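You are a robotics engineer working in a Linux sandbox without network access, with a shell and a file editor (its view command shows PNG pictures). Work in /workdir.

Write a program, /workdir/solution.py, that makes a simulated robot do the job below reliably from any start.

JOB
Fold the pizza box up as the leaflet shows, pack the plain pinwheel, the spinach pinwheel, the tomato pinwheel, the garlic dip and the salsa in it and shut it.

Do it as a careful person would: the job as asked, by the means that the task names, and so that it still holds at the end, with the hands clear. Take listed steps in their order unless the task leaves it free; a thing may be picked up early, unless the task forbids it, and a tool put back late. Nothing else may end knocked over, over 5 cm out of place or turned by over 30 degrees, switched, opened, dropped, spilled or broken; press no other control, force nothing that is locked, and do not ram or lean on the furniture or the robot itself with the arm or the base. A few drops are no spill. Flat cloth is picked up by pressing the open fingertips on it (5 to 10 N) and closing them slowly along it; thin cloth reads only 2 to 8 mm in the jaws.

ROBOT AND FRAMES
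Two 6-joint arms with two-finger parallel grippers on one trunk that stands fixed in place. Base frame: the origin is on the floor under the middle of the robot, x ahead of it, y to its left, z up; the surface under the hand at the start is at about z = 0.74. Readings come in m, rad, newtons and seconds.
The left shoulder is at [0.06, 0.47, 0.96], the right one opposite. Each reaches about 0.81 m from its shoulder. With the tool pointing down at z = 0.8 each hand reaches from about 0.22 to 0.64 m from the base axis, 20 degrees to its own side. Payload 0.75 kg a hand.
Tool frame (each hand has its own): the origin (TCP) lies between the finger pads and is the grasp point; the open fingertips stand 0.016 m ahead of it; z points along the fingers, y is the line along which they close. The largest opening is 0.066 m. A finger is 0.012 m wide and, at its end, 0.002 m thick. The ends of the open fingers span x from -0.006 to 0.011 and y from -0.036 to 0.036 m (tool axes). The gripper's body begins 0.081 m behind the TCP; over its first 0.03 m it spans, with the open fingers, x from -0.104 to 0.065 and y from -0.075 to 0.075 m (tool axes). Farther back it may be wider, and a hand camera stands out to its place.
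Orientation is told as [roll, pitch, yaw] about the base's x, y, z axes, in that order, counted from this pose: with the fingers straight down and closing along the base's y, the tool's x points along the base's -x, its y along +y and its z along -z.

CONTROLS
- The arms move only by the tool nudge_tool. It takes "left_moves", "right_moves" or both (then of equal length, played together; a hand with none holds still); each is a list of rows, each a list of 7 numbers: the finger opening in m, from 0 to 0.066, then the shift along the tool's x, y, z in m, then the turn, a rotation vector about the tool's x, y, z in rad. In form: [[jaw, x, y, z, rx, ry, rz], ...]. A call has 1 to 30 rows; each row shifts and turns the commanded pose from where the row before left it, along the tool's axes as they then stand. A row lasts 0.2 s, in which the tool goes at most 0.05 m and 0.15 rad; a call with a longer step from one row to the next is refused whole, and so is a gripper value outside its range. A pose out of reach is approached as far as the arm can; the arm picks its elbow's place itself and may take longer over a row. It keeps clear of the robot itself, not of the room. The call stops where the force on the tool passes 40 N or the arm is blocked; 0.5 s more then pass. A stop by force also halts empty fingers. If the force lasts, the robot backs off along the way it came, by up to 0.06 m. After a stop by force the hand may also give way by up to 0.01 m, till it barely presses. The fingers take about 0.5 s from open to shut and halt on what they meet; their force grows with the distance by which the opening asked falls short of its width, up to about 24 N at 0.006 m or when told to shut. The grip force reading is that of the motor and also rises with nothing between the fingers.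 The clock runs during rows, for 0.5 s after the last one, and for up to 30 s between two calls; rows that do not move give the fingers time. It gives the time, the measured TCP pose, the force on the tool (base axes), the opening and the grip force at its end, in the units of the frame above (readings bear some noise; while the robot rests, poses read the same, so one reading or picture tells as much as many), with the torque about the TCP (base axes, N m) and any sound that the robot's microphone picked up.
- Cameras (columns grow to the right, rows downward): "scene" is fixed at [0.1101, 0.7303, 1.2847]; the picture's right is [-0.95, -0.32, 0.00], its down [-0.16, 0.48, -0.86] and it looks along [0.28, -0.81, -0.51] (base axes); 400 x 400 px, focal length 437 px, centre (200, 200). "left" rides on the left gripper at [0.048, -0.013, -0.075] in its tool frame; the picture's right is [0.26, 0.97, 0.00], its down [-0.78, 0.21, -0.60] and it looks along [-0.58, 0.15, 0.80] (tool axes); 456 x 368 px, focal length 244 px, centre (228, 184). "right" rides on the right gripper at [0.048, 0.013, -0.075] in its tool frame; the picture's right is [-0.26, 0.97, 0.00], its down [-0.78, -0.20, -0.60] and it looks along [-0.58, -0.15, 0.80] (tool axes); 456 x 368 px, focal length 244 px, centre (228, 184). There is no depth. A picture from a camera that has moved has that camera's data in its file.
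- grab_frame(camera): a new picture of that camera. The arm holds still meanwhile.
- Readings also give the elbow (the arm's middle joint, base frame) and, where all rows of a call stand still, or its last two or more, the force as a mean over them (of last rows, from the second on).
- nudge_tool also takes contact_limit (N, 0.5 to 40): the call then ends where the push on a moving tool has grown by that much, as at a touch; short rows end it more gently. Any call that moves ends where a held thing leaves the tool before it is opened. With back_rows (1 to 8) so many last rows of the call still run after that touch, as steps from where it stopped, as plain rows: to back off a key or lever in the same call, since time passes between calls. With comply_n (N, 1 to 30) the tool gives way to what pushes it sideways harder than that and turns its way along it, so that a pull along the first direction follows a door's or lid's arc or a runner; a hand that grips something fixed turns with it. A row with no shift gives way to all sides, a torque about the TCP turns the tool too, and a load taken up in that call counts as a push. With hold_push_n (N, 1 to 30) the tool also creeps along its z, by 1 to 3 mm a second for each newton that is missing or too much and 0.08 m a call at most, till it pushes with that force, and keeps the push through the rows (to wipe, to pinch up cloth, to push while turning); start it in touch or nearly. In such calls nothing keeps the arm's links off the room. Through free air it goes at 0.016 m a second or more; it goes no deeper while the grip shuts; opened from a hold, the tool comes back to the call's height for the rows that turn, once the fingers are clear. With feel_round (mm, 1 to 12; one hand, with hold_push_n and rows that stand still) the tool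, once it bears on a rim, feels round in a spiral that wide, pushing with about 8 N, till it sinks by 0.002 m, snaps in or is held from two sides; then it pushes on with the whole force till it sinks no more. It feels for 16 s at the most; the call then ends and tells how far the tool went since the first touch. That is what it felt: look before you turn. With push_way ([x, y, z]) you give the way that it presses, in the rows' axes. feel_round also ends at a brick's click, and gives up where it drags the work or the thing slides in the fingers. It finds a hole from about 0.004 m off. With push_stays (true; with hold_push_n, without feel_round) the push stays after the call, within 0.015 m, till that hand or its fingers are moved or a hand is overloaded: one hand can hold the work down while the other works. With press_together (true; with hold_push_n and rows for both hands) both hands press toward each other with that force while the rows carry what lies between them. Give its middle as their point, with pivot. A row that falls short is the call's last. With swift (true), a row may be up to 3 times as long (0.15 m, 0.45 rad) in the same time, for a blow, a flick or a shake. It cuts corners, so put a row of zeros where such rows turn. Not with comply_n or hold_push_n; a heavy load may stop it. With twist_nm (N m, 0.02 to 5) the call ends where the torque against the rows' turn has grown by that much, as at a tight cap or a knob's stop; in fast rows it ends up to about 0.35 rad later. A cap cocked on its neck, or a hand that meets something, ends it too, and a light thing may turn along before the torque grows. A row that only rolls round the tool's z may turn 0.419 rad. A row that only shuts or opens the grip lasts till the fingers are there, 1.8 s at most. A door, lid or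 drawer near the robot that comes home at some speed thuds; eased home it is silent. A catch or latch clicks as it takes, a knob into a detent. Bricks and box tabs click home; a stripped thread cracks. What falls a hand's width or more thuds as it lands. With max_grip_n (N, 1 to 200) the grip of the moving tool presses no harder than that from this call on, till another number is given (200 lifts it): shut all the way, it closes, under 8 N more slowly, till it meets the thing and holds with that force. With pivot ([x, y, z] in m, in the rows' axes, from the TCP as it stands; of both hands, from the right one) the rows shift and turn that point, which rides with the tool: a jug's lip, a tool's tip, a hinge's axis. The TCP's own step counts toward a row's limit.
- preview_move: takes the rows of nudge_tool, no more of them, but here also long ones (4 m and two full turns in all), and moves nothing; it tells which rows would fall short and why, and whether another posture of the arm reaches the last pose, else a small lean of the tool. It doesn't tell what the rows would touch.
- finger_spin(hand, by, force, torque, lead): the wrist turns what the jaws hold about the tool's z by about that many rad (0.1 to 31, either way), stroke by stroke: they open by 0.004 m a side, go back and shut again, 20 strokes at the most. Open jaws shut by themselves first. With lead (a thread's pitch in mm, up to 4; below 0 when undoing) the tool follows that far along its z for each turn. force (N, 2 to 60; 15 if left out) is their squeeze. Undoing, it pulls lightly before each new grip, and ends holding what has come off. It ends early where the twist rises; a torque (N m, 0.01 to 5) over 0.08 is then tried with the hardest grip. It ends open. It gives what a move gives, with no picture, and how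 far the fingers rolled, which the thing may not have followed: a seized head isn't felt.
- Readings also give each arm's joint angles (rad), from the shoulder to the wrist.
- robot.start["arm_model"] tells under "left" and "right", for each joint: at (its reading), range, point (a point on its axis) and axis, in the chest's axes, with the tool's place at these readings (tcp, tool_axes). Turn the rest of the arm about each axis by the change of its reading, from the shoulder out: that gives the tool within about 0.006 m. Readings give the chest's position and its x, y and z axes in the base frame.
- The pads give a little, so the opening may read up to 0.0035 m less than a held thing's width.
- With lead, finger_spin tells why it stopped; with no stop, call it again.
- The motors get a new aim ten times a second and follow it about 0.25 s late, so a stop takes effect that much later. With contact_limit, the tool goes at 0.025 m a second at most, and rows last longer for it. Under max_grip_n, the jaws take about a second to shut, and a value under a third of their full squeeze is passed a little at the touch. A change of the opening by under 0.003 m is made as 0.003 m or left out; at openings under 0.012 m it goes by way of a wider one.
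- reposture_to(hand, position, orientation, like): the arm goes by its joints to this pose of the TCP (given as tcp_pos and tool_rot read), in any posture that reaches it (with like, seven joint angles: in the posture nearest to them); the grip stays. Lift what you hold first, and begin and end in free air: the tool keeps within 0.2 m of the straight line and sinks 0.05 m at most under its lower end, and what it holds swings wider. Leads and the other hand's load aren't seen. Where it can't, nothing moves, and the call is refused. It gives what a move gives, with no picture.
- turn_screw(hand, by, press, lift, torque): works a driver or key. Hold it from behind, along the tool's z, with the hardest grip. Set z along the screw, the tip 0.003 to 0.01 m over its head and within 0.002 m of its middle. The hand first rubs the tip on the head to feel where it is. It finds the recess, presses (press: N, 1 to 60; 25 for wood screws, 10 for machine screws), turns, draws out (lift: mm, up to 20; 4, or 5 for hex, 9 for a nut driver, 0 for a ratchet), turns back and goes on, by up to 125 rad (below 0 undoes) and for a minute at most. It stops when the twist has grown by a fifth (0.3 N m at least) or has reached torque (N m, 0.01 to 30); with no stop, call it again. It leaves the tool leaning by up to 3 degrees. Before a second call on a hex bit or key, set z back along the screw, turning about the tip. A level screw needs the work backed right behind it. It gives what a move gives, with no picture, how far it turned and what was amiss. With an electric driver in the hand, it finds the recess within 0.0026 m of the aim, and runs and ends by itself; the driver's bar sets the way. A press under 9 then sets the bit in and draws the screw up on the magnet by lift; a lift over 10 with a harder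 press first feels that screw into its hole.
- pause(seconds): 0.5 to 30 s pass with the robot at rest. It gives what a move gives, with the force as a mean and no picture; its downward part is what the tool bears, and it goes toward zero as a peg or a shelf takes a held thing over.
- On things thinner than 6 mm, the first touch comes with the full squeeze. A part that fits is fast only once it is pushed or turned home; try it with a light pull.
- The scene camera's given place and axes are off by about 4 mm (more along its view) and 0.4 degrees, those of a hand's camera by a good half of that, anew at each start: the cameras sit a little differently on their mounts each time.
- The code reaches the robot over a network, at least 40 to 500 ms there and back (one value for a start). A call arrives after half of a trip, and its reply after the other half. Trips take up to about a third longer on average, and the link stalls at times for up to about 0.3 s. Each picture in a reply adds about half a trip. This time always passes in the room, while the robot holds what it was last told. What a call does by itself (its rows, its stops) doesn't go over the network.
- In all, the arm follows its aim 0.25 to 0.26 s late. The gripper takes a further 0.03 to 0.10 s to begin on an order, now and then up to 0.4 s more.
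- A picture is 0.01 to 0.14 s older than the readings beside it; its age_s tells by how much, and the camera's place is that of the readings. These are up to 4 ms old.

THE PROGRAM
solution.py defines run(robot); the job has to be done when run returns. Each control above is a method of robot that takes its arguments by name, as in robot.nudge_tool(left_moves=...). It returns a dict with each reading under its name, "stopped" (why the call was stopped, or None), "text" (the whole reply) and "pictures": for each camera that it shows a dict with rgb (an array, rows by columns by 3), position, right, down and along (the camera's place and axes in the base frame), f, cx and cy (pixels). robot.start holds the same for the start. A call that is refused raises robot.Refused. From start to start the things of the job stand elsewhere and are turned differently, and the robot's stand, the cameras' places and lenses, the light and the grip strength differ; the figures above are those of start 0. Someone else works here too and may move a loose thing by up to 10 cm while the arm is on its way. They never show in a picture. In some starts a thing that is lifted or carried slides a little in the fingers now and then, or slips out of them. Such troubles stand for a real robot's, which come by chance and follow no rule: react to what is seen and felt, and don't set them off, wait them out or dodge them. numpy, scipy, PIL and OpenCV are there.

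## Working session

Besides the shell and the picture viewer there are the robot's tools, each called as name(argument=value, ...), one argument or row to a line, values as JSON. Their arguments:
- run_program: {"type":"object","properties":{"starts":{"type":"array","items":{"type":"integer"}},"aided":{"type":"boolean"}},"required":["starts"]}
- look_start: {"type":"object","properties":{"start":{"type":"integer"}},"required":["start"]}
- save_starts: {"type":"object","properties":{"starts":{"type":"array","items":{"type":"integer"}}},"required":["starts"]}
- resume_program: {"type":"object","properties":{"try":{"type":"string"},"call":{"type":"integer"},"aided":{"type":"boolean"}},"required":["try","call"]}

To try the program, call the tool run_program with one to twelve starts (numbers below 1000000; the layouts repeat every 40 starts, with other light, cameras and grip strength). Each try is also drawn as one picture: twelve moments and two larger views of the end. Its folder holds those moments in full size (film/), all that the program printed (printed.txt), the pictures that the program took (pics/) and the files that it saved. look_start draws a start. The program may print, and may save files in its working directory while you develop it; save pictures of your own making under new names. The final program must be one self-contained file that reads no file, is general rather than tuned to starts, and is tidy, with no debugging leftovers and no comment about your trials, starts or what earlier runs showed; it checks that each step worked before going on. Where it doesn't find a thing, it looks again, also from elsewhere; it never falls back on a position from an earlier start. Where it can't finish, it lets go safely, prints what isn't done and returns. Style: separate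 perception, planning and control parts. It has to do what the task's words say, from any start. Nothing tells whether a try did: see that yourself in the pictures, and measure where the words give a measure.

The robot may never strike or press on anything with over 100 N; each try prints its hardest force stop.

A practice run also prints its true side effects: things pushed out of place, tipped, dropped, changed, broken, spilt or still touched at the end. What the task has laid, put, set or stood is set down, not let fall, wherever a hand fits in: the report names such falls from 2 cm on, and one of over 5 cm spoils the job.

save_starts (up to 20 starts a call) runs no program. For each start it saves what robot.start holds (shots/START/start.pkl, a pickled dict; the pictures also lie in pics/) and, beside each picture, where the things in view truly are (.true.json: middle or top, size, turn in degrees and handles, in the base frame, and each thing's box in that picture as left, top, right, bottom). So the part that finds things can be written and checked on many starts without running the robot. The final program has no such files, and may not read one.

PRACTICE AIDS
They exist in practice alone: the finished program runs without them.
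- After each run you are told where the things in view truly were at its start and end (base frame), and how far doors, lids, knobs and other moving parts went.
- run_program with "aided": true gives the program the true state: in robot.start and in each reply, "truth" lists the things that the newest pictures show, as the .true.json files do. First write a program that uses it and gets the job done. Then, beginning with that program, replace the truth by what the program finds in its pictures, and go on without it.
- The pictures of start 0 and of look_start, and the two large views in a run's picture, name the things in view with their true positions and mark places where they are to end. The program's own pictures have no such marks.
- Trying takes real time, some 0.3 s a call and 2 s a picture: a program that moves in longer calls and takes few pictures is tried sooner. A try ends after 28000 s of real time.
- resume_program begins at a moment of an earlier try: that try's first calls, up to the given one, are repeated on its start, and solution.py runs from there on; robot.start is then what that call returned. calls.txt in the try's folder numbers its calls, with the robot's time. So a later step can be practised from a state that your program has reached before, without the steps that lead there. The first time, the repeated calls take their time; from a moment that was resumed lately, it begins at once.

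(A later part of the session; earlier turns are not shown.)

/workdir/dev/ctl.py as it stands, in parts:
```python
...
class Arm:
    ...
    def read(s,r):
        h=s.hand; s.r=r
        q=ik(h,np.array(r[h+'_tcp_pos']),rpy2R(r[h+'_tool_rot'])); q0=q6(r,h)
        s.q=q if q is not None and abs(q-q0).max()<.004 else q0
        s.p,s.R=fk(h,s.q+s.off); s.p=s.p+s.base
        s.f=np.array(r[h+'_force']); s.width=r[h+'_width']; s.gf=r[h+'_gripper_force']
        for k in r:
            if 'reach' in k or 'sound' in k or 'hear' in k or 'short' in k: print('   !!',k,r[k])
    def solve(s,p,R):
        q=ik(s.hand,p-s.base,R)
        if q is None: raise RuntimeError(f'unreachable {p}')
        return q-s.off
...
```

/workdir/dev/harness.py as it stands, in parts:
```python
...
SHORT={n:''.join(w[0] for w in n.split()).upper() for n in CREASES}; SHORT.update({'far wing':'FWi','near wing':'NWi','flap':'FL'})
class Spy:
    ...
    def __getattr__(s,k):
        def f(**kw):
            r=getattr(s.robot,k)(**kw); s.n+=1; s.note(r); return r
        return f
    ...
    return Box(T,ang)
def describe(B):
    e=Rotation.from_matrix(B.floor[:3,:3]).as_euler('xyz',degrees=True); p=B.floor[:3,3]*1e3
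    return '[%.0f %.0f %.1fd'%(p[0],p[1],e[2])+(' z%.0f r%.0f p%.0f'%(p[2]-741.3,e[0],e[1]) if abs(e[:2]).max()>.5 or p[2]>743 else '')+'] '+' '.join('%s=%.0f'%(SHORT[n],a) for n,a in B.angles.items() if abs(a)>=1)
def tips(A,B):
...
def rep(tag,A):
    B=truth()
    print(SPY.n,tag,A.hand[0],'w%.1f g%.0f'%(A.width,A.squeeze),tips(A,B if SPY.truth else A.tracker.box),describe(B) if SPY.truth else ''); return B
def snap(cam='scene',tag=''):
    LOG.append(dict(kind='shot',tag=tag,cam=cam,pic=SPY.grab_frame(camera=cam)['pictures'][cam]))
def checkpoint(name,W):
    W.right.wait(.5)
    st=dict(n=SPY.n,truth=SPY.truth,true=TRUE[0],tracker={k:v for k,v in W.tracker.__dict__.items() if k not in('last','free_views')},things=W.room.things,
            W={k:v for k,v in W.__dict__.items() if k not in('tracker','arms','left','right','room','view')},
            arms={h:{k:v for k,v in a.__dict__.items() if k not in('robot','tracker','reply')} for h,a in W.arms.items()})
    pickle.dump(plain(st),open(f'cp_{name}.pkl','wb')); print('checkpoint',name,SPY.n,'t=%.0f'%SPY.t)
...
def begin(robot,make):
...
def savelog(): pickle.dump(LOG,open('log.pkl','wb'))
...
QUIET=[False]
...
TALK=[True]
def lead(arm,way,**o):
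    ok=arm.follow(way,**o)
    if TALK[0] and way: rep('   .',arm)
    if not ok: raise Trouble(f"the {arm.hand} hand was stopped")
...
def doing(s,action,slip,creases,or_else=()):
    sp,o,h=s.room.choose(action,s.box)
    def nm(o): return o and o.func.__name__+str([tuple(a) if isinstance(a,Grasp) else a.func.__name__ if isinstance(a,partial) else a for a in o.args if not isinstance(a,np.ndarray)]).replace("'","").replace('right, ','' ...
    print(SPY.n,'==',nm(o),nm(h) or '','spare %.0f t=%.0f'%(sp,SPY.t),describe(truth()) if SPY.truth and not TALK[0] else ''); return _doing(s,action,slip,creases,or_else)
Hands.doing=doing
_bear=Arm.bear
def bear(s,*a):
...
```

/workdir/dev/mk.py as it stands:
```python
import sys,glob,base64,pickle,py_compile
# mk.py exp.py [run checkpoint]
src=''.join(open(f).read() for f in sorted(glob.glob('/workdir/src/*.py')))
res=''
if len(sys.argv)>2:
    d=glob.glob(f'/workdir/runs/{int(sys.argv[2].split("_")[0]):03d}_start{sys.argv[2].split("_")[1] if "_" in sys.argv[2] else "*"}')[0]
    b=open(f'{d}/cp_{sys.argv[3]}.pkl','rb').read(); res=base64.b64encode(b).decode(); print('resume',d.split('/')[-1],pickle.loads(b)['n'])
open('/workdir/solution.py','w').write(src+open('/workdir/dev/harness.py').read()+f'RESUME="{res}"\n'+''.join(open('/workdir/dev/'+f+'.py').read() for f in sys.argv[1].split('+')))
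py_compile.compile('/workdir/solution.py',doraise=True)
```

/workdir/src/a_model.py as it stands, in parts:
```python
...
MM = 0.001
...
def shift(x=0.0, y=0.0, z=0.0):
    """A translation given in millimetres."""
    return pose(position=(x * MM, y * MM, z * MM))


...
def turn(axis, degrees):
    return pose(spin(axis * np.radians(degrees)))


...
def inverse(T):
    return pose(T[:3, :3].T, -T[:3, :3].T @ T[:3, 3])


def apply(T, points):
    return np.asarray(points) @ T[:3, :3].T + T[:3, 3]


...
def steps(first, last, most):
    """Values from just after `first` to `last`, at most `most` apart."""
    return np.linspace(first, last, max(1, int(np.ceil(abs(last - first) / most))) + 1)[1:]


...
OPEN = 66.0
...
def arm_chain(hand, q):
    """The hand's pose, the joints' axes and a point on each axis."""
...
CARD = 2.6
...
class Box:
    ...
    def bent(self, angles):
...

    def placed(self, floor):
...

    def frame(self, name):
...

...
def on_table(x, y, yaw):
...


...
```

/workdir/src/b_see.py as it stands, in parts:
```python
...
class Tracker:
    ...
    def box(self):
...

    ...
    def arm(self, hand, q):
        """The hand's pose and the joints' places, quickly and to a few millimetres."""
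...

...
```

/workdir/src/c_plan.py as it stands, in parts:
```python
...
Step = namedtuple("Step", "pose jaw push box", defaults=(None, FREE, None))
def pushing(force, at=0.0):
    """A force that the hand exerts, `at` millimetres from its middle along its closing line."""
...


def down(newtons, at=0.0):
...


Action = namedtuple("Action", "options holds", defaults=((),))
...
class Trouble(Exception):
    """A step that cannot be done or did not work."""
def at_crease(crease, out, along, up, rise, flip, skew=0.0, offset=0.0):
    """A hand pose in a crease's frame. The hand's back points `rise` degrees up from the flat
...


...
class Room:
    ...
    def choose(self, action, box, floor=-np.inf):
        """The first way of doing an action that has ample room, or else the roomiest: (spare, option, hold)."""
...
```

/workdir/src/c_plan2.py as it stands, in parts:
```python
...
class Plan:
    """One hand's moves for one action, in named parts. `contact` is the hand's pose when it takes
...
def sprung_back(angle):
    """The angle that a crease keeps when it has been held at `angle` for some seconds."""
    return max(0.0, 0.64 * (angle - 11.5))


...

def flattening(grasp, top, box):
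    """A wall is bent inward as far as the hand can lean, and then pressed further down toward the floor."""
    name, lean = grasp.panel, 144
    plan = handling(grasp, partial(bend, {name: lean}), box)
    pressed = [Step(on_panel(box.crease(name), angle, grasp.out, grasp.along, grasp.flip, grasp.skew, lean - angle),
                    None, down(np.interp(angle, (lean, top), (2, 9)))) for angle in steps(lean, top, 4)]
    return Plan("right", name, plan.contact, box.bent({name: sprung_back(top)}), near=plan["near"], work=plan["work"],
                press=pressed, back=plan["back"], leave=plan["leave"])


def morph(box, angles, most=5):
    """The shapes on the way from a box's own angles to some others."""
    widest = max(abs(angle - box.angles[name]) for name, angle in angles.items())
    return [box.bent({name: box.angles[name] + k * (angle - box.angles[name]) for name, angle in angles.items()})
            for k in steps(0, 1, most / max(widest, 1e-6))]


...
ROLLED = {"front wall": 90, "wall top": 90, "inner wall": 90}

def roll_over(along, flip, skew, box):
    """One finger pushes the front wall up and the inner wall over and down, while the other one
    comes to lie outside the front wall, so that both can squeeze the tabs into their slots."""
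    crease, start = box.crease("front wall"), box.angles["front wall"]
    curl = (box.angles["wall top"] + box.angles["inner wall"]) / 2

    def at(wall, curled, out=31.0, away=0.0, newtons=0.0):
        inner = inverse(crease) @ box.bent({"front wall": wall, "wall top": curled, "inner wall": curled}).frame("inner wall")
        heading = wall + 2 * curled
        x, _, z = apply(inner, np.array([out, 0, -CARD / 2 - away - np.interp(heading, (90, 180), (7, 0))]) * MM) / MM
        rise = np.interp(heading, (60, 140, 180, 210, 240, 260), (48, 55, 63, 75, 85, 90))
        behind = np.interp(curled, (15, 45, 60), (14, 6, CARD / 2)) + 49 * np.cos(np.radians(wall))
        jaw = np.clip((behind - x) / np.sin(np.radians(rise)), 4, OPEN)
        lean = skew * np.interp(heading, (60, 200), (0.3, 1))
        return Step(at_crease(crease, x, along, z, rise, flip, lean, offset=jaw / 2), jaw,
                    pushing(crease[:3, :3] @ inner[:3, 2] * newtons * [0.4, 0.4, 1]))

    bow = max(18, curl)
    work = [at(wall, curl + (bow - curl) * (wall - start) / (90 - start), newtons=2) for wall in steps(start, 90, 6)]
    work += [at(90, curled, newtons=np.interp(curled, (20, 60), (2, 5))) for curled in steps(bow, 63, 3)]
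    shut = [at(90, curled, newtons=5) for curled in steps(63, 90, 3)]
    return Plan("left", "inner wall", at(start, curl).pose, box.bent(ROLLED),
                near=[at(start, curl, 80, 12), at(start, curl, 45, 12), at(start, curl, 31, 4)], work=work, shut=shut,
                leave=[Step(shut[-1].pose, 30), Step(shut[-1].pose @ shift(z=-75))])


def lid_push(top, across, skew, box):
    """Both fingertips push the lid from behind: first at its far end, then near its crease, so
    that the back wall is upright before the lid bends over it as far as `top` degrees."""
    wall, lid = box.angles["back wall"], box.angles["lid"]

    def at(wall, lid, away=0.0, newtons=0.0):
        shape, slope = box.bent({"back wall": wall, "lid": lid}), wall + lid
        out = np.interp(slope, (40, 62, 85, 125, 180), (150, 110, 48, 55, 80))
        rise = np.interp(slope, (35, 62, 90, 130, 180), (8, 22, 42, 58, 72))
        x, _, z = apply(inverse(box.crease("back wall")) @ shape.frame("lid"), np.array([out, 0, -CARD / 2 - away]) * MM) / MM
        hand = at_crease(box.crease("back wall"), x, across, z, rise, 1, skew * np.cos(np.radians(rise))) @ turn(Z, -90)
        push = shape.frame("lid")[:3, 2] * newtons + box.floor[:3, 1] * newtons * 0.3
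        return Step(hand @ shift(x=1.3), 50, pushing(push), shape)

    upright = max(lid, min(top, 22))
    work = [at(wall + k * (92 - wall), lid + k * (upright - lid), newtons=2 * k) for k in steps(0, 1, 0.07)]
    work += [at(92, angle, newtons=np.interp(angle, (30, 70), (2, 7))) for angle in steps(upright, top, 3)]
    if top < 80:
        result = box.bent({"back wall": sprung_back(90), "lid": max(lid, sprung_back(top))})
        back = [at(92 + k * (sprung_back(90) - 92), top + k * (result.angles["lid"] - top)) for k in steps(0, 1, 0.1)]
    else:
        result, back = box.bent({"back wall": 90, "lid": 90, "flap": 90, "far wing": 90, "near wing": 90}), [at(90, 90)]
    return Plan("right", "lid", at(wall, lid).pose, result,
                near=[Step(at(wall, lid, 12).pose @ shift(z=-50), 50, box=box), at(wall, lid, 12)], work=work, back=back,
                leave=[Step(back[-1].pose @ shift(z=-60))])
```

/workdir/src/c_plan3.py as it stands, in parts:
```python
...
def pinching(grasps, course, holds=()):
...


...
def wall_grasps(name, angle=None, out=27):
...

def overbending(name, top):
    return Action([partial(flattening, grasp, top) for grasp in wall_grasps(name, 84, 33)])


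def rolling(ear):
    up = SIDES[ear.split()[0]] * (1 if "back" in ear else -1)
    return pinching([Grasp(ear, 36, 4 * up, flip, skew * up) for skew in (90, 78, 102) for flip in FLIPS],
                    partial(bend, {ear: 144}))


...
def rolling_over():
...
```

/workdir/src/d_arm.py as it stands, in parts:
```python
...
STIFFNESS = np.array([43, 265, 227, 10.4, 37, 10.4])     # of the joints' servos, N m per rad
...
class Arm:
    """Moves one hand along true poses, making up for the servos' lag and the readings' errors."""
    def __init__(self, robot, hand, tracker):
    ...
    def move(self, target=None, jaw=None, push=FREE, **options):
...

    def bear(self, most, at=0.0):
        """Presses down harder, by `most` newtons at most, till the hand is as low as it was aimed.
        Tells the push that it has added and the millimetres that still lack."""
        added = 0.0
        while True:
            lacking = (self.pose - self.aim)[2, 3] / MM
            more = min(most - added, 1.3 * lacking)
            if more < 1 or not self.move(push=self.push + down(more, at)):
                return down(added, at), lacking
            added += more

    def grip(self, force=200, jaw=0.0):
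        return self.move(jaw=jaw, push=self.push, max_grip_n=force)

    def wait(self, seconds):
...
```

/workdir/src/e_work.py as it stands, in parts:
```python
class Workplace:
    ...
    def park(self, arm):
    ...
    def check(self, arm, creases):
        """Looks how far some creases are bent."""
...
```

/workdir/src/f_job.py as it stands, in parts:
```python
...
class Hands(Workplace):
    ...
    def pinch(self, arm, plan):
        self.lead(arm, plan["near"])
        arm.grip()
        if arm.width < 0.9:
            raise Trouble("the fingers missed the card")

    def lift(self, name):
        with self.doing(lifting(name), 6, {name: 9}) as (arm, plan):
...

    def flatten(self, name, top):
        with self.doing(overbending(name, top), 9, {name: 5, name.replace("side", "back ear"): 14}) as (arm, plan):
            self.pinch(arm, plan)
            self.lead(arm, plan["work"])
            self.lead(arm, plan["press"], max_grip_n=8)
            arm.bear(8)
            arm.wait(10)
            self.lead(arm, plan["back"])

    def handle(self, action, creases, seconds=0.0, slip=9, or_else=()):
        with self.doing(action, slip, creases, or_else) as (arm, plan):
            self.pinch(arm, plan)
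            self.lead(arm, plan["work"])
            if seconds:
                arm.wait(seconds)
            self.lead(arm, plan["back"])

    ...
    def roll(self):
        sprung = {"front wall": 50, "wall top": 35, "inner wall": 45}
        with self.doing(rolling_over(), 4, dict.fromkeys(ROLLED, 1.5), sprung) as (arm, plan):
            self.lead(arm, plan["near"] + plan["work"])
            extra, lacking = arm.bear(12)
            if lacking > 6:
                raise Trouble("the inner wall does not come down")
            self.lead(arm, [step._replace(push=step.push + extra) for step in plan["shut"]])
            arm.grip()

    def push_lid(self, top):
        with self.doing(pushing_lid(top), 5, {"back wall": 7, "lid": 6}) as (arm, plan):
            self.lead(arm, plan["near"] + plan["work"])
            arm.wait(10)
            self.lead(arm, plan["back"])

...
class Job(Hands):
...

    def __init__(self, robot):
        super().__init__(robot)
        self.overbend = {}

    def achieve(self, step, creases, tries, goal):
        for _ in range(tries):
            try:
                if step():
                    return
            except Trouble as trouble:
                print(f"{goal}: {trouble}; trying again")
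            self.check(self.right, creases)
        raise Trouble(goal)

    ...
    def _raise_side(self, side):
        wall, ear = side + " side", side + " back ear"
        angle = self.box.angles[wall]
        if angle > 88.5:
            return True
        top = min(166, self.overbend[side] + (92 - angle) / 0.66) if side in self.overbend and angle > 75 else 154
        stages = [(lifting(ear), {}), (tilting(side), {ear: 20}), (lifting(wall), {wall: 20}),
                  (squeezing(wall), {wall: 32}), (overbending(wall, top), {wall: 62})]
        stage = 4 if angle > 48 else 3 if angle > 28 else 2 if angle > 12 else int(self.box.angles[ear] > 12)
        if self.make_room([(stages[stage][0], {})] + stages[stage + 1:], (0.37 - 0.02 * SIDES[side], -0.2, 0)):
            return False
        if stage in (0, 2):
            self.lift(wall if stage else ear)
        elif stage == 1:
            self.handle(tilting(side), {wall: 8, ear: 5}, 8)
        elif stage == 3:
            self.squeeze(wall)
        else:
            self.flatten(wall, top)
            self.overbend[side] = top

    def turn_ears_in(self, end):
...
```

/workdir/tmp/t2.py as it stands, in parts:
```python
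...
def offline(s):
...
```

```bash
cd /workdir && cat > dev/ed.py <<'EOF'
def sub(path,old,new):
    path='/workdir/'+path; s=open(path).read(); assert s.count(old)==1,(path,old[:60],s.count(old)); open(path,'w').write(s.replace(old,new))
def cut(path,start,end,new=''):
    path='/workdir/'+path; s=open(path).read(); assert s.count(start)==1,(path,start,s.count(start)); i=s.index(start); j=s.index(end,i+len(start)) if end else len(s); open(path,'w').write(s[:i]+new+s[j:])
EOF
python3 - <<'EOF'
exec(open('/workdir/dev/ed.py').read())
cut('src/c_plan2.py','def flattening(','def morph(')
sub('src/c_plan2.py','return max(0.0, 0.64 * (angle - 11.5))','return float(np.clip(0.64 * (angle - 11.5), 0, 85))')
cut('src/c_plan2.py','def roll_over(','def lid_push(','''def roll_over(along, flip, skew, box):
    """One finger pushes the front wall up and the inner wall over and down, while the other one
    comes to lie outside the front wall, so that both can squeeze the tabs into their slots.
    On the way down the front wall is drawn back a little, or it would wedge the ears."""
    crease, start = box.crease("front wall"), box.angles["front wall"]
    curl = (box.angles["wall top"] + box.angles["inner wall"]) / 2

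    def at(wall, curled, out=36.0, away=0.0):
        inner = inverse(crease) @ box.bent({"front wall": wall, "wall top": curled, "inner wall": curled}).frame("inner wall")
        heading = wall + 2 * curled
        x, _, z = apply(inner, np.array([out, 0, -CARD / 2 - away - np.interp(heading, (90, 150), (7, 1))]) * MM) / MM
        rise = np.interp(heading, (60, 140, 180, 210, 240, 260), (48, 55, 63, 75, 85, 90))
        behind = np.interp(curled, (15, 50, 68), (14, 7, CARD / 2)) + 49 * np.cos(np.radians(wall))
        jaw = np.clip((behind - x) / np.sin(np.radians(rise)), 4, OPEN)
        lean = skew * np.interp(heading, (60, 200), (0.3, 1))
        newtons = 0 if away else max(2 * (wall - start) / (90 - start), 0.3 * (curled - max(curl, sprung_back(curled))))
        level = np.interp(heading, (200, 230), (1, 0))
        return Step(at_crease(crease, x, along, z, rise, flip, lean, offset=jaw / 2), jaw,
                    pushing(crease[:3, :3] @ inner[:3, 2] * newtons * [level, level, 1], -flip * jaw / 2 * level))

    def stand(curled):
        return np.interp(curled, (30, 42, 66, 85), (92 if curl < 15 else 86, 85, 86, 90))

    bow = max(10, curl)
    rising = [at(wall, curl + (bow - curl) * (wall - start) / (stand(bow) - start)) for wall in steps(start, stand(bow), 6)]
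    curling = [at(stand(curled), curled) for curled in steps(bow, 90, 3)]
    return Plan("left", "inner wall", at(start, curl).pose, box.bent(ROLLED),
                near=[at(start, curl, 80, 12), at(start, curl, 48, 12), at(start, curl, 36, 4)] + rising, work=curling,
                leave=[Step(curling[-1].pose), Step(curling[-1].pose, 30), Step(curling[-1].pose @ shift(z=-75))])


''')
cut('src/c_plan3.py','def overbending(','def rolling(','''def overbending(name):
    return pinching(wall_grasps(name, 84, 33), partial(bend, {name: 144}))


''')
cut('src/d_arm.py','    def bear(','    def grip(','''    def insist(self, way, most):
        """Goes step by step, and adds the push that it takes to get to each, up to `most` newtons.
        Tells by how many millimetres the hand has fallen short in the end."""
        extra, short = np.zeros(3), np.zeros(3)
        for step in way:
            if not self.follow([step._replace(push=step.push + pushing(extra))]):
                raise Trouble(f"the {self.hand} hand was stopped")
            T, axes, points = arm_chain(self.hand, self.q)
            levers, short = np.cross(axes, T[:3, 3] - points), (self.aim - self.pose)[:3, 3]
            extra += 0.6 * np.linalg.solve(levers.T @ (levers / STIFFNESS[:, None]), short)
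            extra *= min(1, most / np.linalg.norm(extra))
            if np.linalg.norm(short) > 0.014:
                break
        return np.linalg.norm(short) / MM

''')
p='src/f_job.py'
cut(p,'    def flatten(','    def handle(')
cut(p,'''            self.lead(arm, plan["near"] + plan["work"])
            extra, lacking''','    def push_lid','''            self.lead(arm, plan["near"])
            if arm.insist(plan["work"], 14) > 12:
                raise Trouble("the inner wall does not come down")
            arm.grip()

''')
cut(p,'''    def __init__(self, robot):
        super()''','    def achieve')
sub(p,'angle > 88.5','angle > 79')
cut(p,'        top = min(166','        stages')
sub(p,'overbending(wall, top)','overbending(wall)')
sub(p,'''            self.flatten(wall, top)
            self.overbend[side] = top
''','''            self.handle(overbending(wall), {wall: 5, ear: 14}, 12)
''')
cut('dev/harness.py','_bear=Arm.bear',None,'''_insist=Arm.insist
def insist(s,way,most):
    f=s.follow
    def follow(w,**o):
        r=f(w,**o); TALK[0] and rep('   i e%s F%s'%(str((s.aim-s.pose)[:3,3]*1e3),str(s.push[0])),s); return r
    s.follow=follow
    try: return _insist(s,way,most)
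    finally: del s.follow
Arm.insist=insist
_print=print; OUT=open('out.txt','w')
def print(*a): _print(*a,file=OUT,flush=True)
''')
sub('dev/harness.py',"r=getattr(s.robot,k)(**kw);","if s.t>LIMIT[0]: raise Enough()\n            r=getattr(s.robot,k)(**kw);")
sub('dev/harness.py',"LOG=[]\n","LOG=[]; LIMIT=[1800]\nclass Enough(Exception): pass\n")
sub('dev/harness.py',"if abs(a)>=1)","if abs(a)>=2 and (not ONLY or SHORT[n] in ONLY))")
sub('dev/harness.py',"def describe(B):","ONLY=[]\ndef describe(B):")
EOF
cat > dev/h6.py <<'EOF'
def run(robot):
    W=begin(robot,Job); QUIET[0]=False; TALK[0]=True; LIMIT[0]=SPY.t+400
    try:
        W.roll(); snap(); W.park(W.left); W.check(W.right,list(ROLLED)); rep('after',W.right); snap()
        if W.box.angles['inner wall']<75:
            W.roll(); snap(); W.park(W.left); W.check(W.right,list(ROLLED)); rep('after',W.right); snap()
        checkpoint('c',W)
    except (Trouble,Enough) as t: print('TROUBLE',repr(t))
    finally: savelog()
EOF
python3 dev/mk.py h6 46 c; python3 - <<'EOF'
exec(open('/workdir/tmp/t2.py').read().split("if __name__")[0])
tr,room=offline(4); B=tr.box.placed(on_table(.383,-.166,0)).bent({'far side':84,'near side':84,'far front ear':84,'near front ear':84,'front wall':31})
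sp,o,h=room.choose(rolling_over(),B); print(sp,o.args,h.args); P=o(B)
for s in (P['near']+P['work'])[::2]:
    T=inverse(B.floor)@s.pose; print(*[apply(T,[0,g*s.jaw/2*MM,0])*1e3 for g in(-1,1)],s.push[0],s.push[1]/max(1e-6,np.linalg.norm(s.push[0])))
EOF
```

```text
resume 046_start4 229
13.938072663103279 (40, -1, 15) ('right', (30, -35, 1.3), 34, -90, 66.0)
[-40.  228.5  52.5] [-40.  231.4  49.9] [-0. -0.  0.] [-0. -0.  0.]
[-40.  186.6  36.7] [-40.  189.6  34.1] [-0. -0.  0.] [-0. -0.  0.]
[-40.  173.9  57.5] [-40.  176.9  54.9] [-0.  -0.4  0.4] [-0.  -1.4  1.4]
[-40.  159.7  72.1] [-40.  162.6  69.5] [-0.  -0.9  0.5] [-0.  -1.7  1. ]
[-40.  142.4  83.2] [-40.  145.5  80.6] [-0.  -1.6  0.4] [-0.  -1.9  0.5]
[-40.  123.2  90.1] [-40.  128.   86.2] [-0.  -2.2  0. ] [-0.  -3.1  0. ]
[-40.  101.5  92.2] [-40.  118.6  78.8] [-0.  -2.6 -0.7] [ -0.  -10.5  -2.8]
[-40.   86.1  89.9] [-40.  113.9  69. ] [-0.  -3.2 -1.7] [ -0.  -15.3  -8.1]
[-40.   77.7  85.7] [-40.  113.1  60.1] [-0.  -3.3 -2.7] [ -0.  -16.8 -14. ]
[-40.   70.5  79.8] [-40.  111.9  51.2] [-0.  -3.  -3.8] [ -0.  -15.6 -19.7]
[-40.   65.5  73.1] [-40.  111.1  44.2] [-0.  -2.5 -4.9] [ -0.  -12.2 -24.1]
[-40.   65.9  68.2] [-40.  112.9  40.3] [-0.  -2.  -5.8] [ -0.   -8.7 -25.9]
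[-40.   66.5  62.6] [-40.  114.3  36.1] [-0.  -1.2 -6.7] [ -0.   -4.6 -26.9]
[-40.   64.8  54.6] [-40.  112.9  31. ] [ 0.   0.3 -7.4] [  0.    1.1 -26.8]
[-40.   64.7  46.5] [-40.  111.   28.5] [ 0.   2.  -7.8] [  0.    6.2 -24.1]
[-40.   66.2  38.6] [-40.  108.9  26. ] [ 0.   3.1 -7.8] [  0.    6.3 -16.2]
[-40.   69.3  31.3] [-40.  106.8  23.2] [ 0.   2.2 -7.3] [ 0.   2.1 -6.9]
[-40.   73.3  24.4] [-40.  105.2  20.1] [ 0.   0.  -6.2] [ 0.  0. -0.]
[-40.   78.7  18.9] [-40.  104.1  17.2] [ 0.   0.  -4.5] [ 0.  0. -0.]
[-40.   85.1  14.9] [-40.  103.1  14.7] [ 0.   0.  -2.4] [ 0.  0. -0.]
[-40.   92.4  12.9] [-40.  102.9  12.9] [ 0.  0. -0.] [ 0.  0. -0.]
```

```bash
cd /workdir && sed -i 's/, -flip \* jaw \/ 2 \* level))/, flip * jaw \/ 2 * level))/' src/c_plan2.py && sed -i 's/LIMIT\[0\]=SPY.t+400/LIMIT[0]=SPY.t+400; ONLY[:]=["FW","WT","IW","FS","FFE","NS","NFE"]/' dev/h6.py && python3 dev/mk.py h6 46 c
```

```text
resume 046_start4 229
```

resume_program(
  try="046_start4",
  call=229,
  aided=true,
)

```text
start 4: the program ran to its end; ended at 715 s after 59 calls; force stops 0; side effects: none; picture: runs/048_start4/film.png
truly, at the start (base frame, m): pizza box middle [0.362, -0.012, 0.741], turned -179.0 degrees; plain pinwheel middle [0.312, 0.239, 0.754], turned 93.0 degrees; pizza box inside top [0.362, -0.014, 0.743], turned -179.0 degrees; spinach pinwheel middle [0.397, 0.243, 0.754], turned 163.0 degrees; tomato pinwheel middle [0.482, 0.247, 0.754], turned -127.0 degrees; garlic dip middle [0.348, 0.323, 0.754], turned -87.0 degrees; salsa middle [0.438, 0.327, 0.754], turned -87.0 degrees; pizza box front wall middle [0.36, 0.114, 0.741], turned to -0.0 degrees (shut 90.0, open 0.0); pizza box right side middle [0.241, -0.015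, 0.741], turned to 0.0 degrees (shut 90.0, open 0.0); pizza box wall top middle [0.36, 0.142, 0.741], turned to -0.0 degrees (shut 90.0, open 0.0); pizza box left side middle [0.484, -0.01, 0.741], turned to 0.0 degrees (shut 90.0, open 0.0); pizza box back wall middle [0.365, -0.139, 0.741], turned to -0.0 degrees (shut 90.0, open 0.0); pizza box inner wall middle [0.359, 0.169, 0.741], turned to 0.0 degrees (shut 90.0, open 0.0); pizza box left front ear middle [0.481, 0.117, 0.741], turned to -0.0 degrees (shut 90.0, open 0.0); pizza box left back ear middle [0.485, -0.136, 0.741], turned to 0.0 degrees (shut 90.0, open 0.0); small orange t-shirt middle [0.422, 0.568, 0.772], its own corners (two of the hem, then the upper outer ends) [[0.501, 0.573, 0.741], [0.429, 0.565, 0.741], [0.373, 0.667, 0.741], [0.477, 0.491, 0.741]], the middle of its top edge [0.338, 0.591, 0.745], 20% lying open
truly, at the end (base frame, m): pizza box middle [0.383, -0.163, 0.742], turned -179.0 degrees; plain pinwheel middle [0.312, 0.239, 0.754], turned 93.0 degrees; pizza box inside top [0.383, -0.165, 0.743], turned -179.0 degrees; spinach pinwheel middle [0.397, 0.243, 0.754], turned 163.0 degrees; tomato pinwheel middle [0.482, 0.247, 0.754], turned -127.0 degrees; garlic dip middle [0.348, 0.323, 0.754], turned -87.0 degrees; salsa middle [0.438, 0.327, 0.754], turned -87.0 degrees; pizza box inner wall middle [0.381, -0.055, 0.8], turned to 37.8 degrees (shut 90.0, open 0.0); pizza box right front ear middle [0.311, -0.062, 0.769], turned to 82.7 degrees (shut 90.0, open 0.0); pizza box wall top middle [0.381, -0.033, 0.784], turned to 57.0 degrees (shut 90.0, open 0.0); pizza box front wall middle [0.381, -0.047, 0.761], turned to 52.9 degrees (shut 90.0, open 0.0); pizza box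 back wall middle [0.385, -0.289, 0.742], turned to -0.0 degrees (shut 90.0, open 0.0); pizza box left back ear middle [0.485, -0.287, 0.766], turned to -2.6 degrees (shut 90.0, open 0.0); pizza box left side middle [0.482, -0.161, 0.766], turned to 84.4 degrees (shut 90.0, open 0.0); pizza box right side middle [0.284, -0.165, 0.766], turned to 83.6 degrees (shut 90.0, open 0.0); pizza box left front ear middle [0.451, -0.061, 0.769], turned to 84.9 degrees (shut 90.0, open 0.0)
truly, parts that move: pizza box front wall turns from 90 (shut) to 0 (open) degrees: -0 at the start, -0.1 to 92.6 on the way, 52.9 at the end; pizza box right side turns from 90 (shut) to 0 (open) degrees: 0 at the start, 0 to 91.2 on the way, 83.6 at the end; pizza box wall top turns from 90 (shut) to 0 (open) degrees: -0 at the start, -0 to 97.6 on the way, 57 at the end; pizza box left side turns from 90 (shut) to 0 (open) degrees: 0 at the start, 0 to 90 on the way, 84.4 at the end; pizza box back wall turns from 90 (shut) to 0 (open) degrees: -0 at the start, -2.9 to 0.2 on the way, -0 at the end; pizza box inner wall turns from 90 (shut) to 0 (open) degrees: 0 at the start, 0 to 72.1 on the way, 37.8 at the end; pizza box left front ear turns from 90 (shut) to 0 (open) degrees: -0 at the start, -0 to 109.3 on the way, 84.9 at the end; pizza box left back ear turns from 90 (shut) to 0 (open) degrees: 0 at the start, -2.6 to 0 on the way, -2.6 at the end
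```

```bash
cd /workdir && cut -c1-200 runs/048*/out.txt | head -70
```

```text
229 == roll_over[40, -1, 15] hold_down[(30, -35, 1.3), 34, -90, 66.0] spare 14 t=593 
233   #0 r fits m293 s1.3 z3 err -3 3 0.8d NFE=82+4~1
234    . r w65.7 g0 (59 -22 8.9) (-6 -27 7.1) [383 -166 0.7d] FW=31 FS=84 FFE=84 NS=82 NFE=82
237   #1 l fits m200 s0.0 z3 err -4 5 0.3d NFE=82+4~1
238    . l w29.3 g0 (-52 92 93.2) (-52 115 75.2) [383 -167 0.9d] FW=91 WT=10 IW=8 FS=83 FFE=92 NS=81 NFE=91
239    i e[ 6.7  4.6 -2.1] F[ 0.1 -3.2 -1.7] l w34.2 g0 (-52 87 93.3) (-52 114 72.5) [383 -167 0.9d] FW=92 WT=12 IW=10 FS=82 FFE=102 NS=81 NFE=99
240    i e[ 6.7  4.9 -2.7] F[ 0.6 -3.1 -2.8] l w40.0 g0 (-52 82 92.3) (-51 113 68.3) [383 -167 0.9d] FW=92 WT=15 IW=13 FS=82 FFE=107 NS=80 NFE=103
241    i e[ 6.3  5.5 -2.3] F[ 1.1 -2.8 -4.1] l w44.2 g0 (-51 77 89.7) (-51 112 63.4) [383 -167 0.9d] FW=92 WT=21 IW=13 FS=82 FFE=108 NS=80 NFE=105
242    i e[ 4.3  1.8 -0.9] F[ 1.1 -1.5 -4.6] l w47.5 g0 (-49 77 85.3) (-49 115 57.7) [383 -167 0.9d] FW=92 WT=25 IW=13 FS=82 FFE=109 NS=80 NFE=105
243    i e[ 2.  -0.9  1.1] F[ 1.8 -2.2 -6.1] l w50.8 g1 (-47 76 79.9) (-47 118 51.4) [383 -167 0.9d] FW=92 WT=31 IW=13 FS=82 FFE=108 NS=80 NFE=104
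244    i e[ 1.7 -0.8  1.4] F[ 2.5 -3.  -7.1] l w54.0 g1 (-46 72 76.4) (-46 117 47.0) [383 -167 0.9d] FW=93 WT=39 IW=13 FS=82 FFE=109 NS=80 NFE=105
245    i e[ 1.  -0.9  0.9] F[ 2.9 -3.4 -7.8] l w54.2 g2 (-46 71 73.4) (-45 117 44.6) [383 -167 0.9d] FW=92 WT=45 IW=13 FS=82 FFE=105 NS=80 NFE=102
246    i e[ 1.1 -0.3  0.9] F[ 3.2 -3.9 -8.5] l w54.3 g1 (-46 71 71.0) (-46 117 42.6) [383 -167 0.9d] FW=92 WT=49 IW=13 FS=82 FFE=103 NS=81 NFE=100
247    i e[0.6 0.1 0.3] F[ 3.4 -3.7 -8.9] l w54.5 g2 (-45 71 69.1) (-45 117 41.4) [383 -167 0.9d] FW=92 WT=52 IW=13 FS=82 FFE=100 NS=81 NFE=101
248    i e[ 0.2  0.5 -1. ] F[ 3.4 -3.3 -9.2] l w54.6 g3 (-45 71 67.9) (-45 118 40.6) [383 -167 0.9d] FW=91 WT=54 IW=13 FS=82 FFE=99 NS=81 NFE=101
249    i e[ 0.  -0.4  0.3] F[  3.5  -3.1 -10.1] l w54.6 g2 (-45 72 63.3) (-44 119 37.3) [383 -167 0.9d] FW=89 WT=64 IW=13 FS=84 FFE=97 NS=83 NFE=100
250    i e[-0.2 -3.9  5.2] F[  3.6  -2.6 -10.5] l w54.5 g2 (-45 74 54.3) (-44 122 29.8) [383 -167 0.9d] FW=84 WT=84 IW=13 FS=88 FFE=91 NS=88 NFE=96
251    i e[-0.1 -4.5  5.1] F[ 3.4 -1.8 -9.5] l w54.3 g2 (-45 73 50.5) (-44 123 27.5) [383 -167 0.9d] FW=85 WT=92 IW=13 FS=90 FFE=90 NS=91 NFE=95
252    i e[-1.3 -4.2  2.3] F[ 3.6 -1.6 -8.8] l w51.7 g1 (-44 73 49.0) (-43 121 29.2) [383 -167 0.8d] FW=84 WT=93 IW=14 FS=90 FFE=90 NS=91 NFE=94
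253    i e[-3.1 -2.7  0.4] F[ 4.1 -2.1 -9.3] l w49.1 g2 (-42 72 47.0) (-41 118 29.7) [383 -167 0.8d] FW=85 WT=92 IW=18 FS=90 FFE=89 NS=91 NFE=94
254    i e[-3.1 -2.7  0.8] F[ 4.1 -1.8 -9.6] l w46.6 g2 (-42 73 42.7) (-42 117 28.1) [383 -167 0.8d] FW=86 WT=90 IW=29 FS=90 FFE=89 NS=91 NFE=92
255    i e[-4.1 -2.9  2.4] F[ 4.1 -2.1 -9.5] l w44.2 g2 (-40 74 37.4) (-41 117 25.2) [383 -167 0.8d] FW=87 WT=91 IW=37 FS=90 FFE=89 NS=91 NFE=90
256    i e[-4.  -2.6  1.5] F[ 3.5 -1.9 -8.2] l w41.7 g1 (-40 75 34.6) (-41 115 24.6) [383 -167 0.8d] FW=88 WT=96 IW=37 FS=90 FFE=90 NS=90 NFE=90
257    i e[-5.2 -0.5 -0.9] F[ 3.1 -2.3 -7.2] l w39.1 g1 (-40 74 33.6) (-40 112 25.2) [383 -167 0.8d] FW=88 WT=97 IW=38 FS=90 FFE=90 NS=90 NFE=90
258    i e[-5.4  1.4 -2.9] F[ 2.4 -2.6 -6.3] l w35.1 g1 (-39 75 32.1) (-40 109 25.5) [384 -167 0.8d] FW=88 WT=97 IW=40 FS=90 FFE=90 NS=90 NFE=90
259    i e[-4.5  4.1 -4.8] F[ 1.7 -2.7 -5.7] l w32.6 g1 (-40 74 31.0) (-41 106 25.8) [384 -167 0.8d] FW=88 WT=97 IW=41 FS=90 FFE=90 NS=90 NFE=90
260    i e[-3.7  3.7 -4.5] F[ 0.8 -1.2 -5.2] l w29.0 g2 (-41 77 27.6) (-41 106 24.1) [384 -167 0.8d] FW=88 WT=98 IW=49 FS=90 FFE=90 NS=90 NFE=90
261    i e[-1.8  3.4 -3.4] F[ 0.2 -0.  -4.8] l w25.6 g2 (-43 80 23.9) (-43 106 21.6) [384 -167 0.8d] FW=89 WT=98 IW=58 FS=90 FFE=90 NS=90 NFE=90
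262    i e[-1.3  4.  -4.5] F[-0.3  0.9 -4.1] l w22.5 g4 (-44 82 22.7) (-44 105 21.4) [384 -167 0.8d] FW=89 WT=97 IW=62 FS=90 FFE=90 NS=90 NFE=90
263    i e[-1.1  6.  -6. ] F[-0.6  1.7 -3.9] l w20.3 g12 (-44 83 22.5) (-44 103 21.7) [383 -167 0.9d] FW=89 WT=97 IW=62 FS=90 FFE=90 NS=90 NFE=90
264    i e[-1.1  7.8 -7.1] F[-1.   3.  -3.7] l w19.7 g31 (-44 83 22.5) (-44 102 21.7) [383 -167 0.9d] FW=89 WT=96 IW=64 FS=90 FFE=90 NS=90 NFE=90
265    i e[ 1.3  6.2 -8.3] F[-1.7  4.7 -3.7] l w19.0 g29 (-44 83 22.8) (-44 102 22.2) [381 -164 0.9d] FW=89 WT=92 IW=69 FS=90 FFE=90 NS=90 NFE=90
267    . l w30.2 g0 (-65 82 89.7) (-65 112 89.5) [381 -164 1.0d] FW=53 WT=57 IW=38 FS=84 FFE=85 NS=84 NFE=83
273   #3 r fits m697 s0.0 z3 err -5 4 -0.4d WT=57-13~9 IW=38+12~9 NFE=83+3~1
276   #4 r fits m1067 s0.1 z4 err -4 3 0.2d WT=57-20~2 IW=38+16~2 NFE=83+3~1
278   #5 r fits m839 s0.0 z4 err -4 3 0.3d FW=53+3~1 WT=57-21~2 IW=38+17~2 NFE=83+3~1
280   #6 r fits m459 s0.1 z3 err -4 3 0.3d FW=53+3~1 WT=57-21~2 IW=38+17~2 NFE=83+3~1
280 after r w65.8 g0 (-4 75 135.3) (-45 119 108.8) [382 -164 1.0d] FW=53 WT=57 IW=38 FS=84 FFE=85 NS=84 NFE=83
281 == roll_over[40, 1, 15] hold_down[(30, -35, 1.3), 34, -90, 66.0] spare 14 t=692 
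283   #8 r fits m314 s0.6 z2 err -4 3 0.3d WT=57-20~2 IW=38+17~2 NFE=83+3~1
284    . r w65.7 g0 (59 -23 9.0) (-6 -27 7.0) [382 -164 1.0d] FW=53 WT=57 IW=38 FS=84 FFE=85 NS=84 NFE=83
287   #9 l diff m221 s1.8 z1 err -4 3 0.3d WT=57-21~2 IW=38+17~2 NFE=83+3~1
TROUBLE Trouble('the box is not where it was')
```

```bash
cd /workdir
cat > dev/h7.py <<'EOF'
def roll_over(along, flip, skew, box):
    crease, (wall0, top0, inner0) = box.crease("front wall"), (box.angles[name] for name in ROLLED)
    def place(x,z,rise,jaw,lean,push):
        return Step(at_crease(crease, x, along, z, rise, flip, lean, offset=jaw / 2), jaw, push)
    def at(wall, curl, out=37.0, away=0.0):
        bent=max(inner0+min(13,(curl-top0-inner0)/2),curl-95)
        inner = inverse(crease) @ box.bent({"front wall": wall, "wall top": curl-bent, "inner wall": bent}).frame("inner wall")
        heading = wall + curl
        x, _, z = apply(inner, np.array([out, 0, -CARD / 2 - away - np.interp(heading, (90, 150), (7, 1))]) * MM) / MM
        rise = np.interp(heading, (60, 140, 180, 205, 230), (48, 55, 65, 78, 90))
        behind = np.interp(heading, (120, 190, 220), (14, 7, 2.5)) + 49 * np.cos(np.radians(wall))
        jaw = np.clip((behind - x) / np.sin(np.radians(rise)), 4, OPEN)
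        newtons = 0 if away else min(2.5 * (wall - wall0) / (92 - wall0)+0.2*(curl-top0-inner0),7)
        level = np.interp(heading, (200, 225), (1, 0))
        return place(x,z,rise,jaw,skew * np.interp(heading, (60, 200), (0.3, 1)),pushing(crease[:3, :3] @ inner[:3, 2] * newtons * [level, level, 1], flip * jaw / 2 * level))
    def stand(curl): return np.interp(curl,(55,80,105,125),(92 if inner0<15 else 87,86,86,89))
    c0=top0+inner0; bow=max(20,c0+10)
    rising = [at(wall, c0 + (bow - c0) * (wall - wall0) / (stand(bow) - wall0)) for wall in steps(wall0, stand(bow), 6)]
    curling = [at(stand(c), c) for c in steps(bow, 135, 6)]
    sink=[place(-36,z,90,38,skew,down(n,flip*19)) for z,n in ((16,5),(10,5),(5,4),(3.5,4))]
    shut=[place(2-j,3.5,90,j,skew,down(2,flip*j/2)) for j in steps(38,9,4)]
    return Plan("left", "inner wall", at(wall0, c0).pose, box.bent(ROLLED),
                near=[at(wall0, c0, 80, 12), at(wall0, c0, 48, 12), at(wall0, c0, 37, 4)] + rising, work=curling, sink=sink, shut=shut,
                leave=[Step(shut[-1].pose), Step(shut[-1].pose, 30), Step(shut[-1].pose @ shift(z=-75))])
def run(robot):
    W=begin(robot,Job); QUIET[0]=True; TALK[0]=True; LIMIT[0]=SPY.t+400; ONLY[:]=["FW","WT","IW","FS","FFE"]
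    try:
        print(W.room.choose(Action([partial(roll_over,15,-1,27)],rolling_over().holds),W.box)[0])
        with W.doing(Action([partial(roll_over,a,-1,s) for a,s in((15,15),(15,27),(25,27))],rolling_over().holds),4,dict.fromkeys(ROLLED,1.5),{"front wall": 50, "wall top": 55, "inner wall": 45}) as (A,plan):
            W.lead(A,plan['near']); TALK[0]=False; A.insist(plan['work'][:-5],14); TALK[0]=True; A.insist(plan['work'][-5:]+plan['sink'],14)
            for s in plan['shut']: W.lead(A,[s])
            A.grip(); rep('grip',A); A.wait(2); rep('wait',A)
            T=A.aim; c=W.box.crease('front wall')@shift(-5,0,4)
            for a in (-5,-10,-15,0):
                if A.width<11: break
                A.move(c@turn(Y,-a)@inverse(c)@T); rep('turn %d'%a,A)
        snap(); W.park(W.left); W.check(W.right,list(ROLLED)); rep('after',W.right); snap()
        checkpoint('c',W)
    except (Trouble,Enough) as t: print('TROUBLE',repr(t))
    finally: savelog()
EOF
python3 dev/mk.py h7 46 c
```

```text
resume 046_start4 229
```

resume_program(
  try="046_start4",
  call=229,
  aided=true,
)

```text
start 4: the program ran to its end; ended at 673 s after 39 calls; force stops 0; side effects: none; picture: runs/049_start4/film.png
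truly, at the start (base frame, m): pizza box middle [0.362, -0.012, 0.741], turned -179.0 degrees; plain pinwheel middle [0.312, 0.239, 0.754], turned 93.0 degrees; pizza box inside top [0.362, -0.014, 0.743], turned -179.0 degrees; spinach pinwheel middle [0.397, 0.243, 0.754], turned 163.0 degrees; tomato pinwheel middle [0.482, 0.247, 0.754], turned -127.0 degrees; garlic dip middle [0.348, 0.323, 0.754], turned -87.0 degrees; salsa middle [0.438, 0.327, 0.754], turned -87.0 degrees; pizza box front wall middle [0.36, 0.114, 0.741], turned to -0.0 degrees (shut 90.0, open 0.0); pizza box right side middle [0.241, -0.015, 0.741], turned to 0.0 degrees (shut 90.0, open 0.0); pizza box wall top middle [0.36, 0.142, 0.741], turned to -0.0 degrees (shut 90.0, open 0.0); pizza box left side middle [0.484, -0.01, 0.741], turned to 0.0 degrees (shut 90.0, open 0.0); pizza box back wall middle [0.365, -0.139, 0.741], turned to -0.0 degrees (shut 90.0, open 0.0); pizza box inner wall middle [0.359, 0.169, 0.741], turned to 0.0 degrees (shut 90.0, open 0.0); pizza box left front ear middle [0.481, 0.117, 0.741], turned to -0.0 degrees (shut 90.0, open 0.0); pizza box left back ear middle [0.485, -0.136, 0.741], turned to 0.0 degrees (shut 90.0, open 0.0); small orange t-shirt middle [0.422, 0.568, 0.772], its own corners (two of the hem, then the upper outer ends) [[0.501, 0.573, 0.741], [0.429, 0.565, 0.741], [0.373, 0.667, 0.741], [0.477, 0.491, 0.741]], the middle of its top edge [0.338, 0.591, 0.745], 20% lying open
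truly, at the end (base frame, m): pizza box middle [0.387, -0.169, 0.742], turned -179.0 degrees; plain pinwheel middle [0.312, 0.239, 0.754], turned 93.0 degrees; pizza box inside top [0.387, -0.171, 0.743], turned -179.0 degrees; spinach pinwheel middle [0.397, 0.243, 0.754], turned 163.0 degrees; tomato pinwheel middle [0.482, 0.247, 0.754], turned -127.0 degrees; garlic dip middle [0.348, 0.323, 0.754], turned -87.0 degrees; salsa middle [0.438, 0.327, 0.754], turned -87.0 degrees; pizza box wall top middle [0.385, -0.071, 0.791], turned to 80.6 degrees (shut 90.0, open 0.0); pizza box left side middle [0.484, -0.167, 0.766], turned to 89.1 degrees (shut 90.0, open 0.0); pizza box inner wall middle [0.385, -0.075, 0.768], turned to 98.4 degrees (shut 90.0, open 0.0); pizza box left front ear middle [0.453, -0.07, 0.766], turned to 89.6 degrees (shut 90.0, open 0.0); pizza box front wall middle [0.385, -0.067, 0.766], turned to 89.5 degrees (shut 90.0, open 0.0); pizza box right front ear middle [0.317, -0.072, 0.767], turned to 89.6 degrees (shut 90.0, open 0.0); pizza box right side middle [0.29, -0.171, 0.766], turned to 88.9 degrees (shut 90.0, open 0.0); pizza box left back ear middle [0.488, -0.293, 0.766], turned to -2.6 degrees (shut 90.0, open 0.0); pizza box back wall middle [0.39, -0.296, 0.742], turned to 0.0 degrees (shut 90.0, open 0.0)
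truly, parts that move: pizza box front wall turns from 90 (shut) to 0 (open) degrees: -0 at the start, -0 to 92.5 on the way, 89.5 at the end; pizza box right side turns from 90 (shut) to 0 (open) degrees: 0 at the start, 0 to 90.3 on the way, 88.9 at the end; pizza box wall top turns from 90 (shut) to 0 (open) degrees: -0 at the start, -0 to 97.7 on the way, 80.6 at the end; pizza box left side turns from 90 (shut) to 0 (open) degrees: 0 at the start, 0 to 90.3 on the way, 89.1 at the end; pizza box back wall turns from 90 (shut) to 0 (open) degrees: -0 at the start, -0 to 0.1 on the way, 0 at the end; pizza box inner wall turns from 90 (shut) to 0 (open) degrees: 0 at the start, 0 to 102.5 on the way, 98.4 at the end; pizza box left front ear turns from 90 (shut) to 0 (open) degrees: -0 at the start, -0 to 107.7 on the way, 89.6 at the end; pizza box left back ear turns from 90 (shut) to 0 (open) degrees: 0 at the start, -2.6 to 0 on the way, -2.6 at the end
```

```bash
cd /workdir && cut -c1-170 runs/049*/out.txt | head -70
```

```text
0.5041569052673112
229 == roll_over[15, -1, 27] hold_down[(30, -35, 1.3), 34, -90, 66.0] spare 1 t=593 
234    . r w65.7 g0 (60 -22 9.0) (-6 -27 7.2) [383 -166 0.7d] FW=31 FS=84 FFE=84
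238    . l w29.3 g0 (-37 83 95.9) (-37 106 77.6) [383 -167 0.9d] FW=92 WT=14 IW=12 FS=82 FFE=104
240    i e[15.5 -2.   7.2] F[-0.1  2.3 -6.6] l w51.4 g1 (-34 67 32.6) (-36 117 20.0) [383 -167 0.8d] FW=89 WT=98 IW=30 FS=90 FFE=91
241    . l w34.3 g1 (-28 69 7.6) (-28 103 7.0) [383 -167 0.8d] FW=89 WT=97 IW=51 FS=90 FFE=90
242    . l w31.6 g6 (-28 71 7.5) (-28 103 7.0) [383 -167 0.8d] FW=88 WT=97 IW=54 FS=90 FFE=90
   STOP 243 stopped in row 1 (left hand): the held thing left the tool; the commanded pose is now the measured one
244    . l w26.0 g5 (-28 77 7.3) (-28 103 7.2) [383 -167 0.8d] FW=89 WT=97 IW=62 FS=90 FFE=90
245    . l w25.5 g11 (-28 77 7.4) (-28 103 7.1) [383 -167 0.8d] FW=89 WT=96 IW=63 FS=90 FFE=90
246    . l w22.4 g13 (-28 81 7.7) (-28 103 7.3) [383 -166 0.9d] FW=89 WT=88 IW=76 FS=90 FFE=90
247    . l w17.9 g10 (-28 85 7.6) (-28 103 7.4) [384 -165 0.8d] FW=89 WT=77 IW=91 FS=90 FFE=90
248    . l w14.0 g6 (-28 89 7.5) (-28 103 7.3) [384 -166 0.9d] FW=89 WT=71 IW=102 FS=89 FFE=90
   STOP 249 stopped in row 1 (left hand): the held thing left the tool; the commanded pose is now the measured one
250    . l w9.5 g2 (-28 93 7.3) (-28 103 7.3) [386 -166 0.6d] FW=90 WT=80 IW=100 FS=89 FFE=90
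   !! 251 heard click, click
251 grip l w8.3 g31 (-28 94 7.3) (-28 102 7.3) [386 -166 0.6d] FW=90 WT=81 IW=100 FS=89 FFE=90
252 wait l w8.3 g31 (-28 94 7.3) (-28 102 7.3) [386 -166 0.6d] FW=90 WT=81 IW=100 FS=89 FFE=90
253    . l w30.2 g0 (-57 90 67.6) (-57 120 67.6) [387 -169 1.2d] FW=90 WT=81 IW=98 FS=89 FFE=90
266 after r w65.8 g0 (62 43 155.6) (-2 30 149.6) [387 -169 1.2d] FW=90 WT=81 IW=98 FS=89 FFE=90
checkpoint c 268 t=673
```

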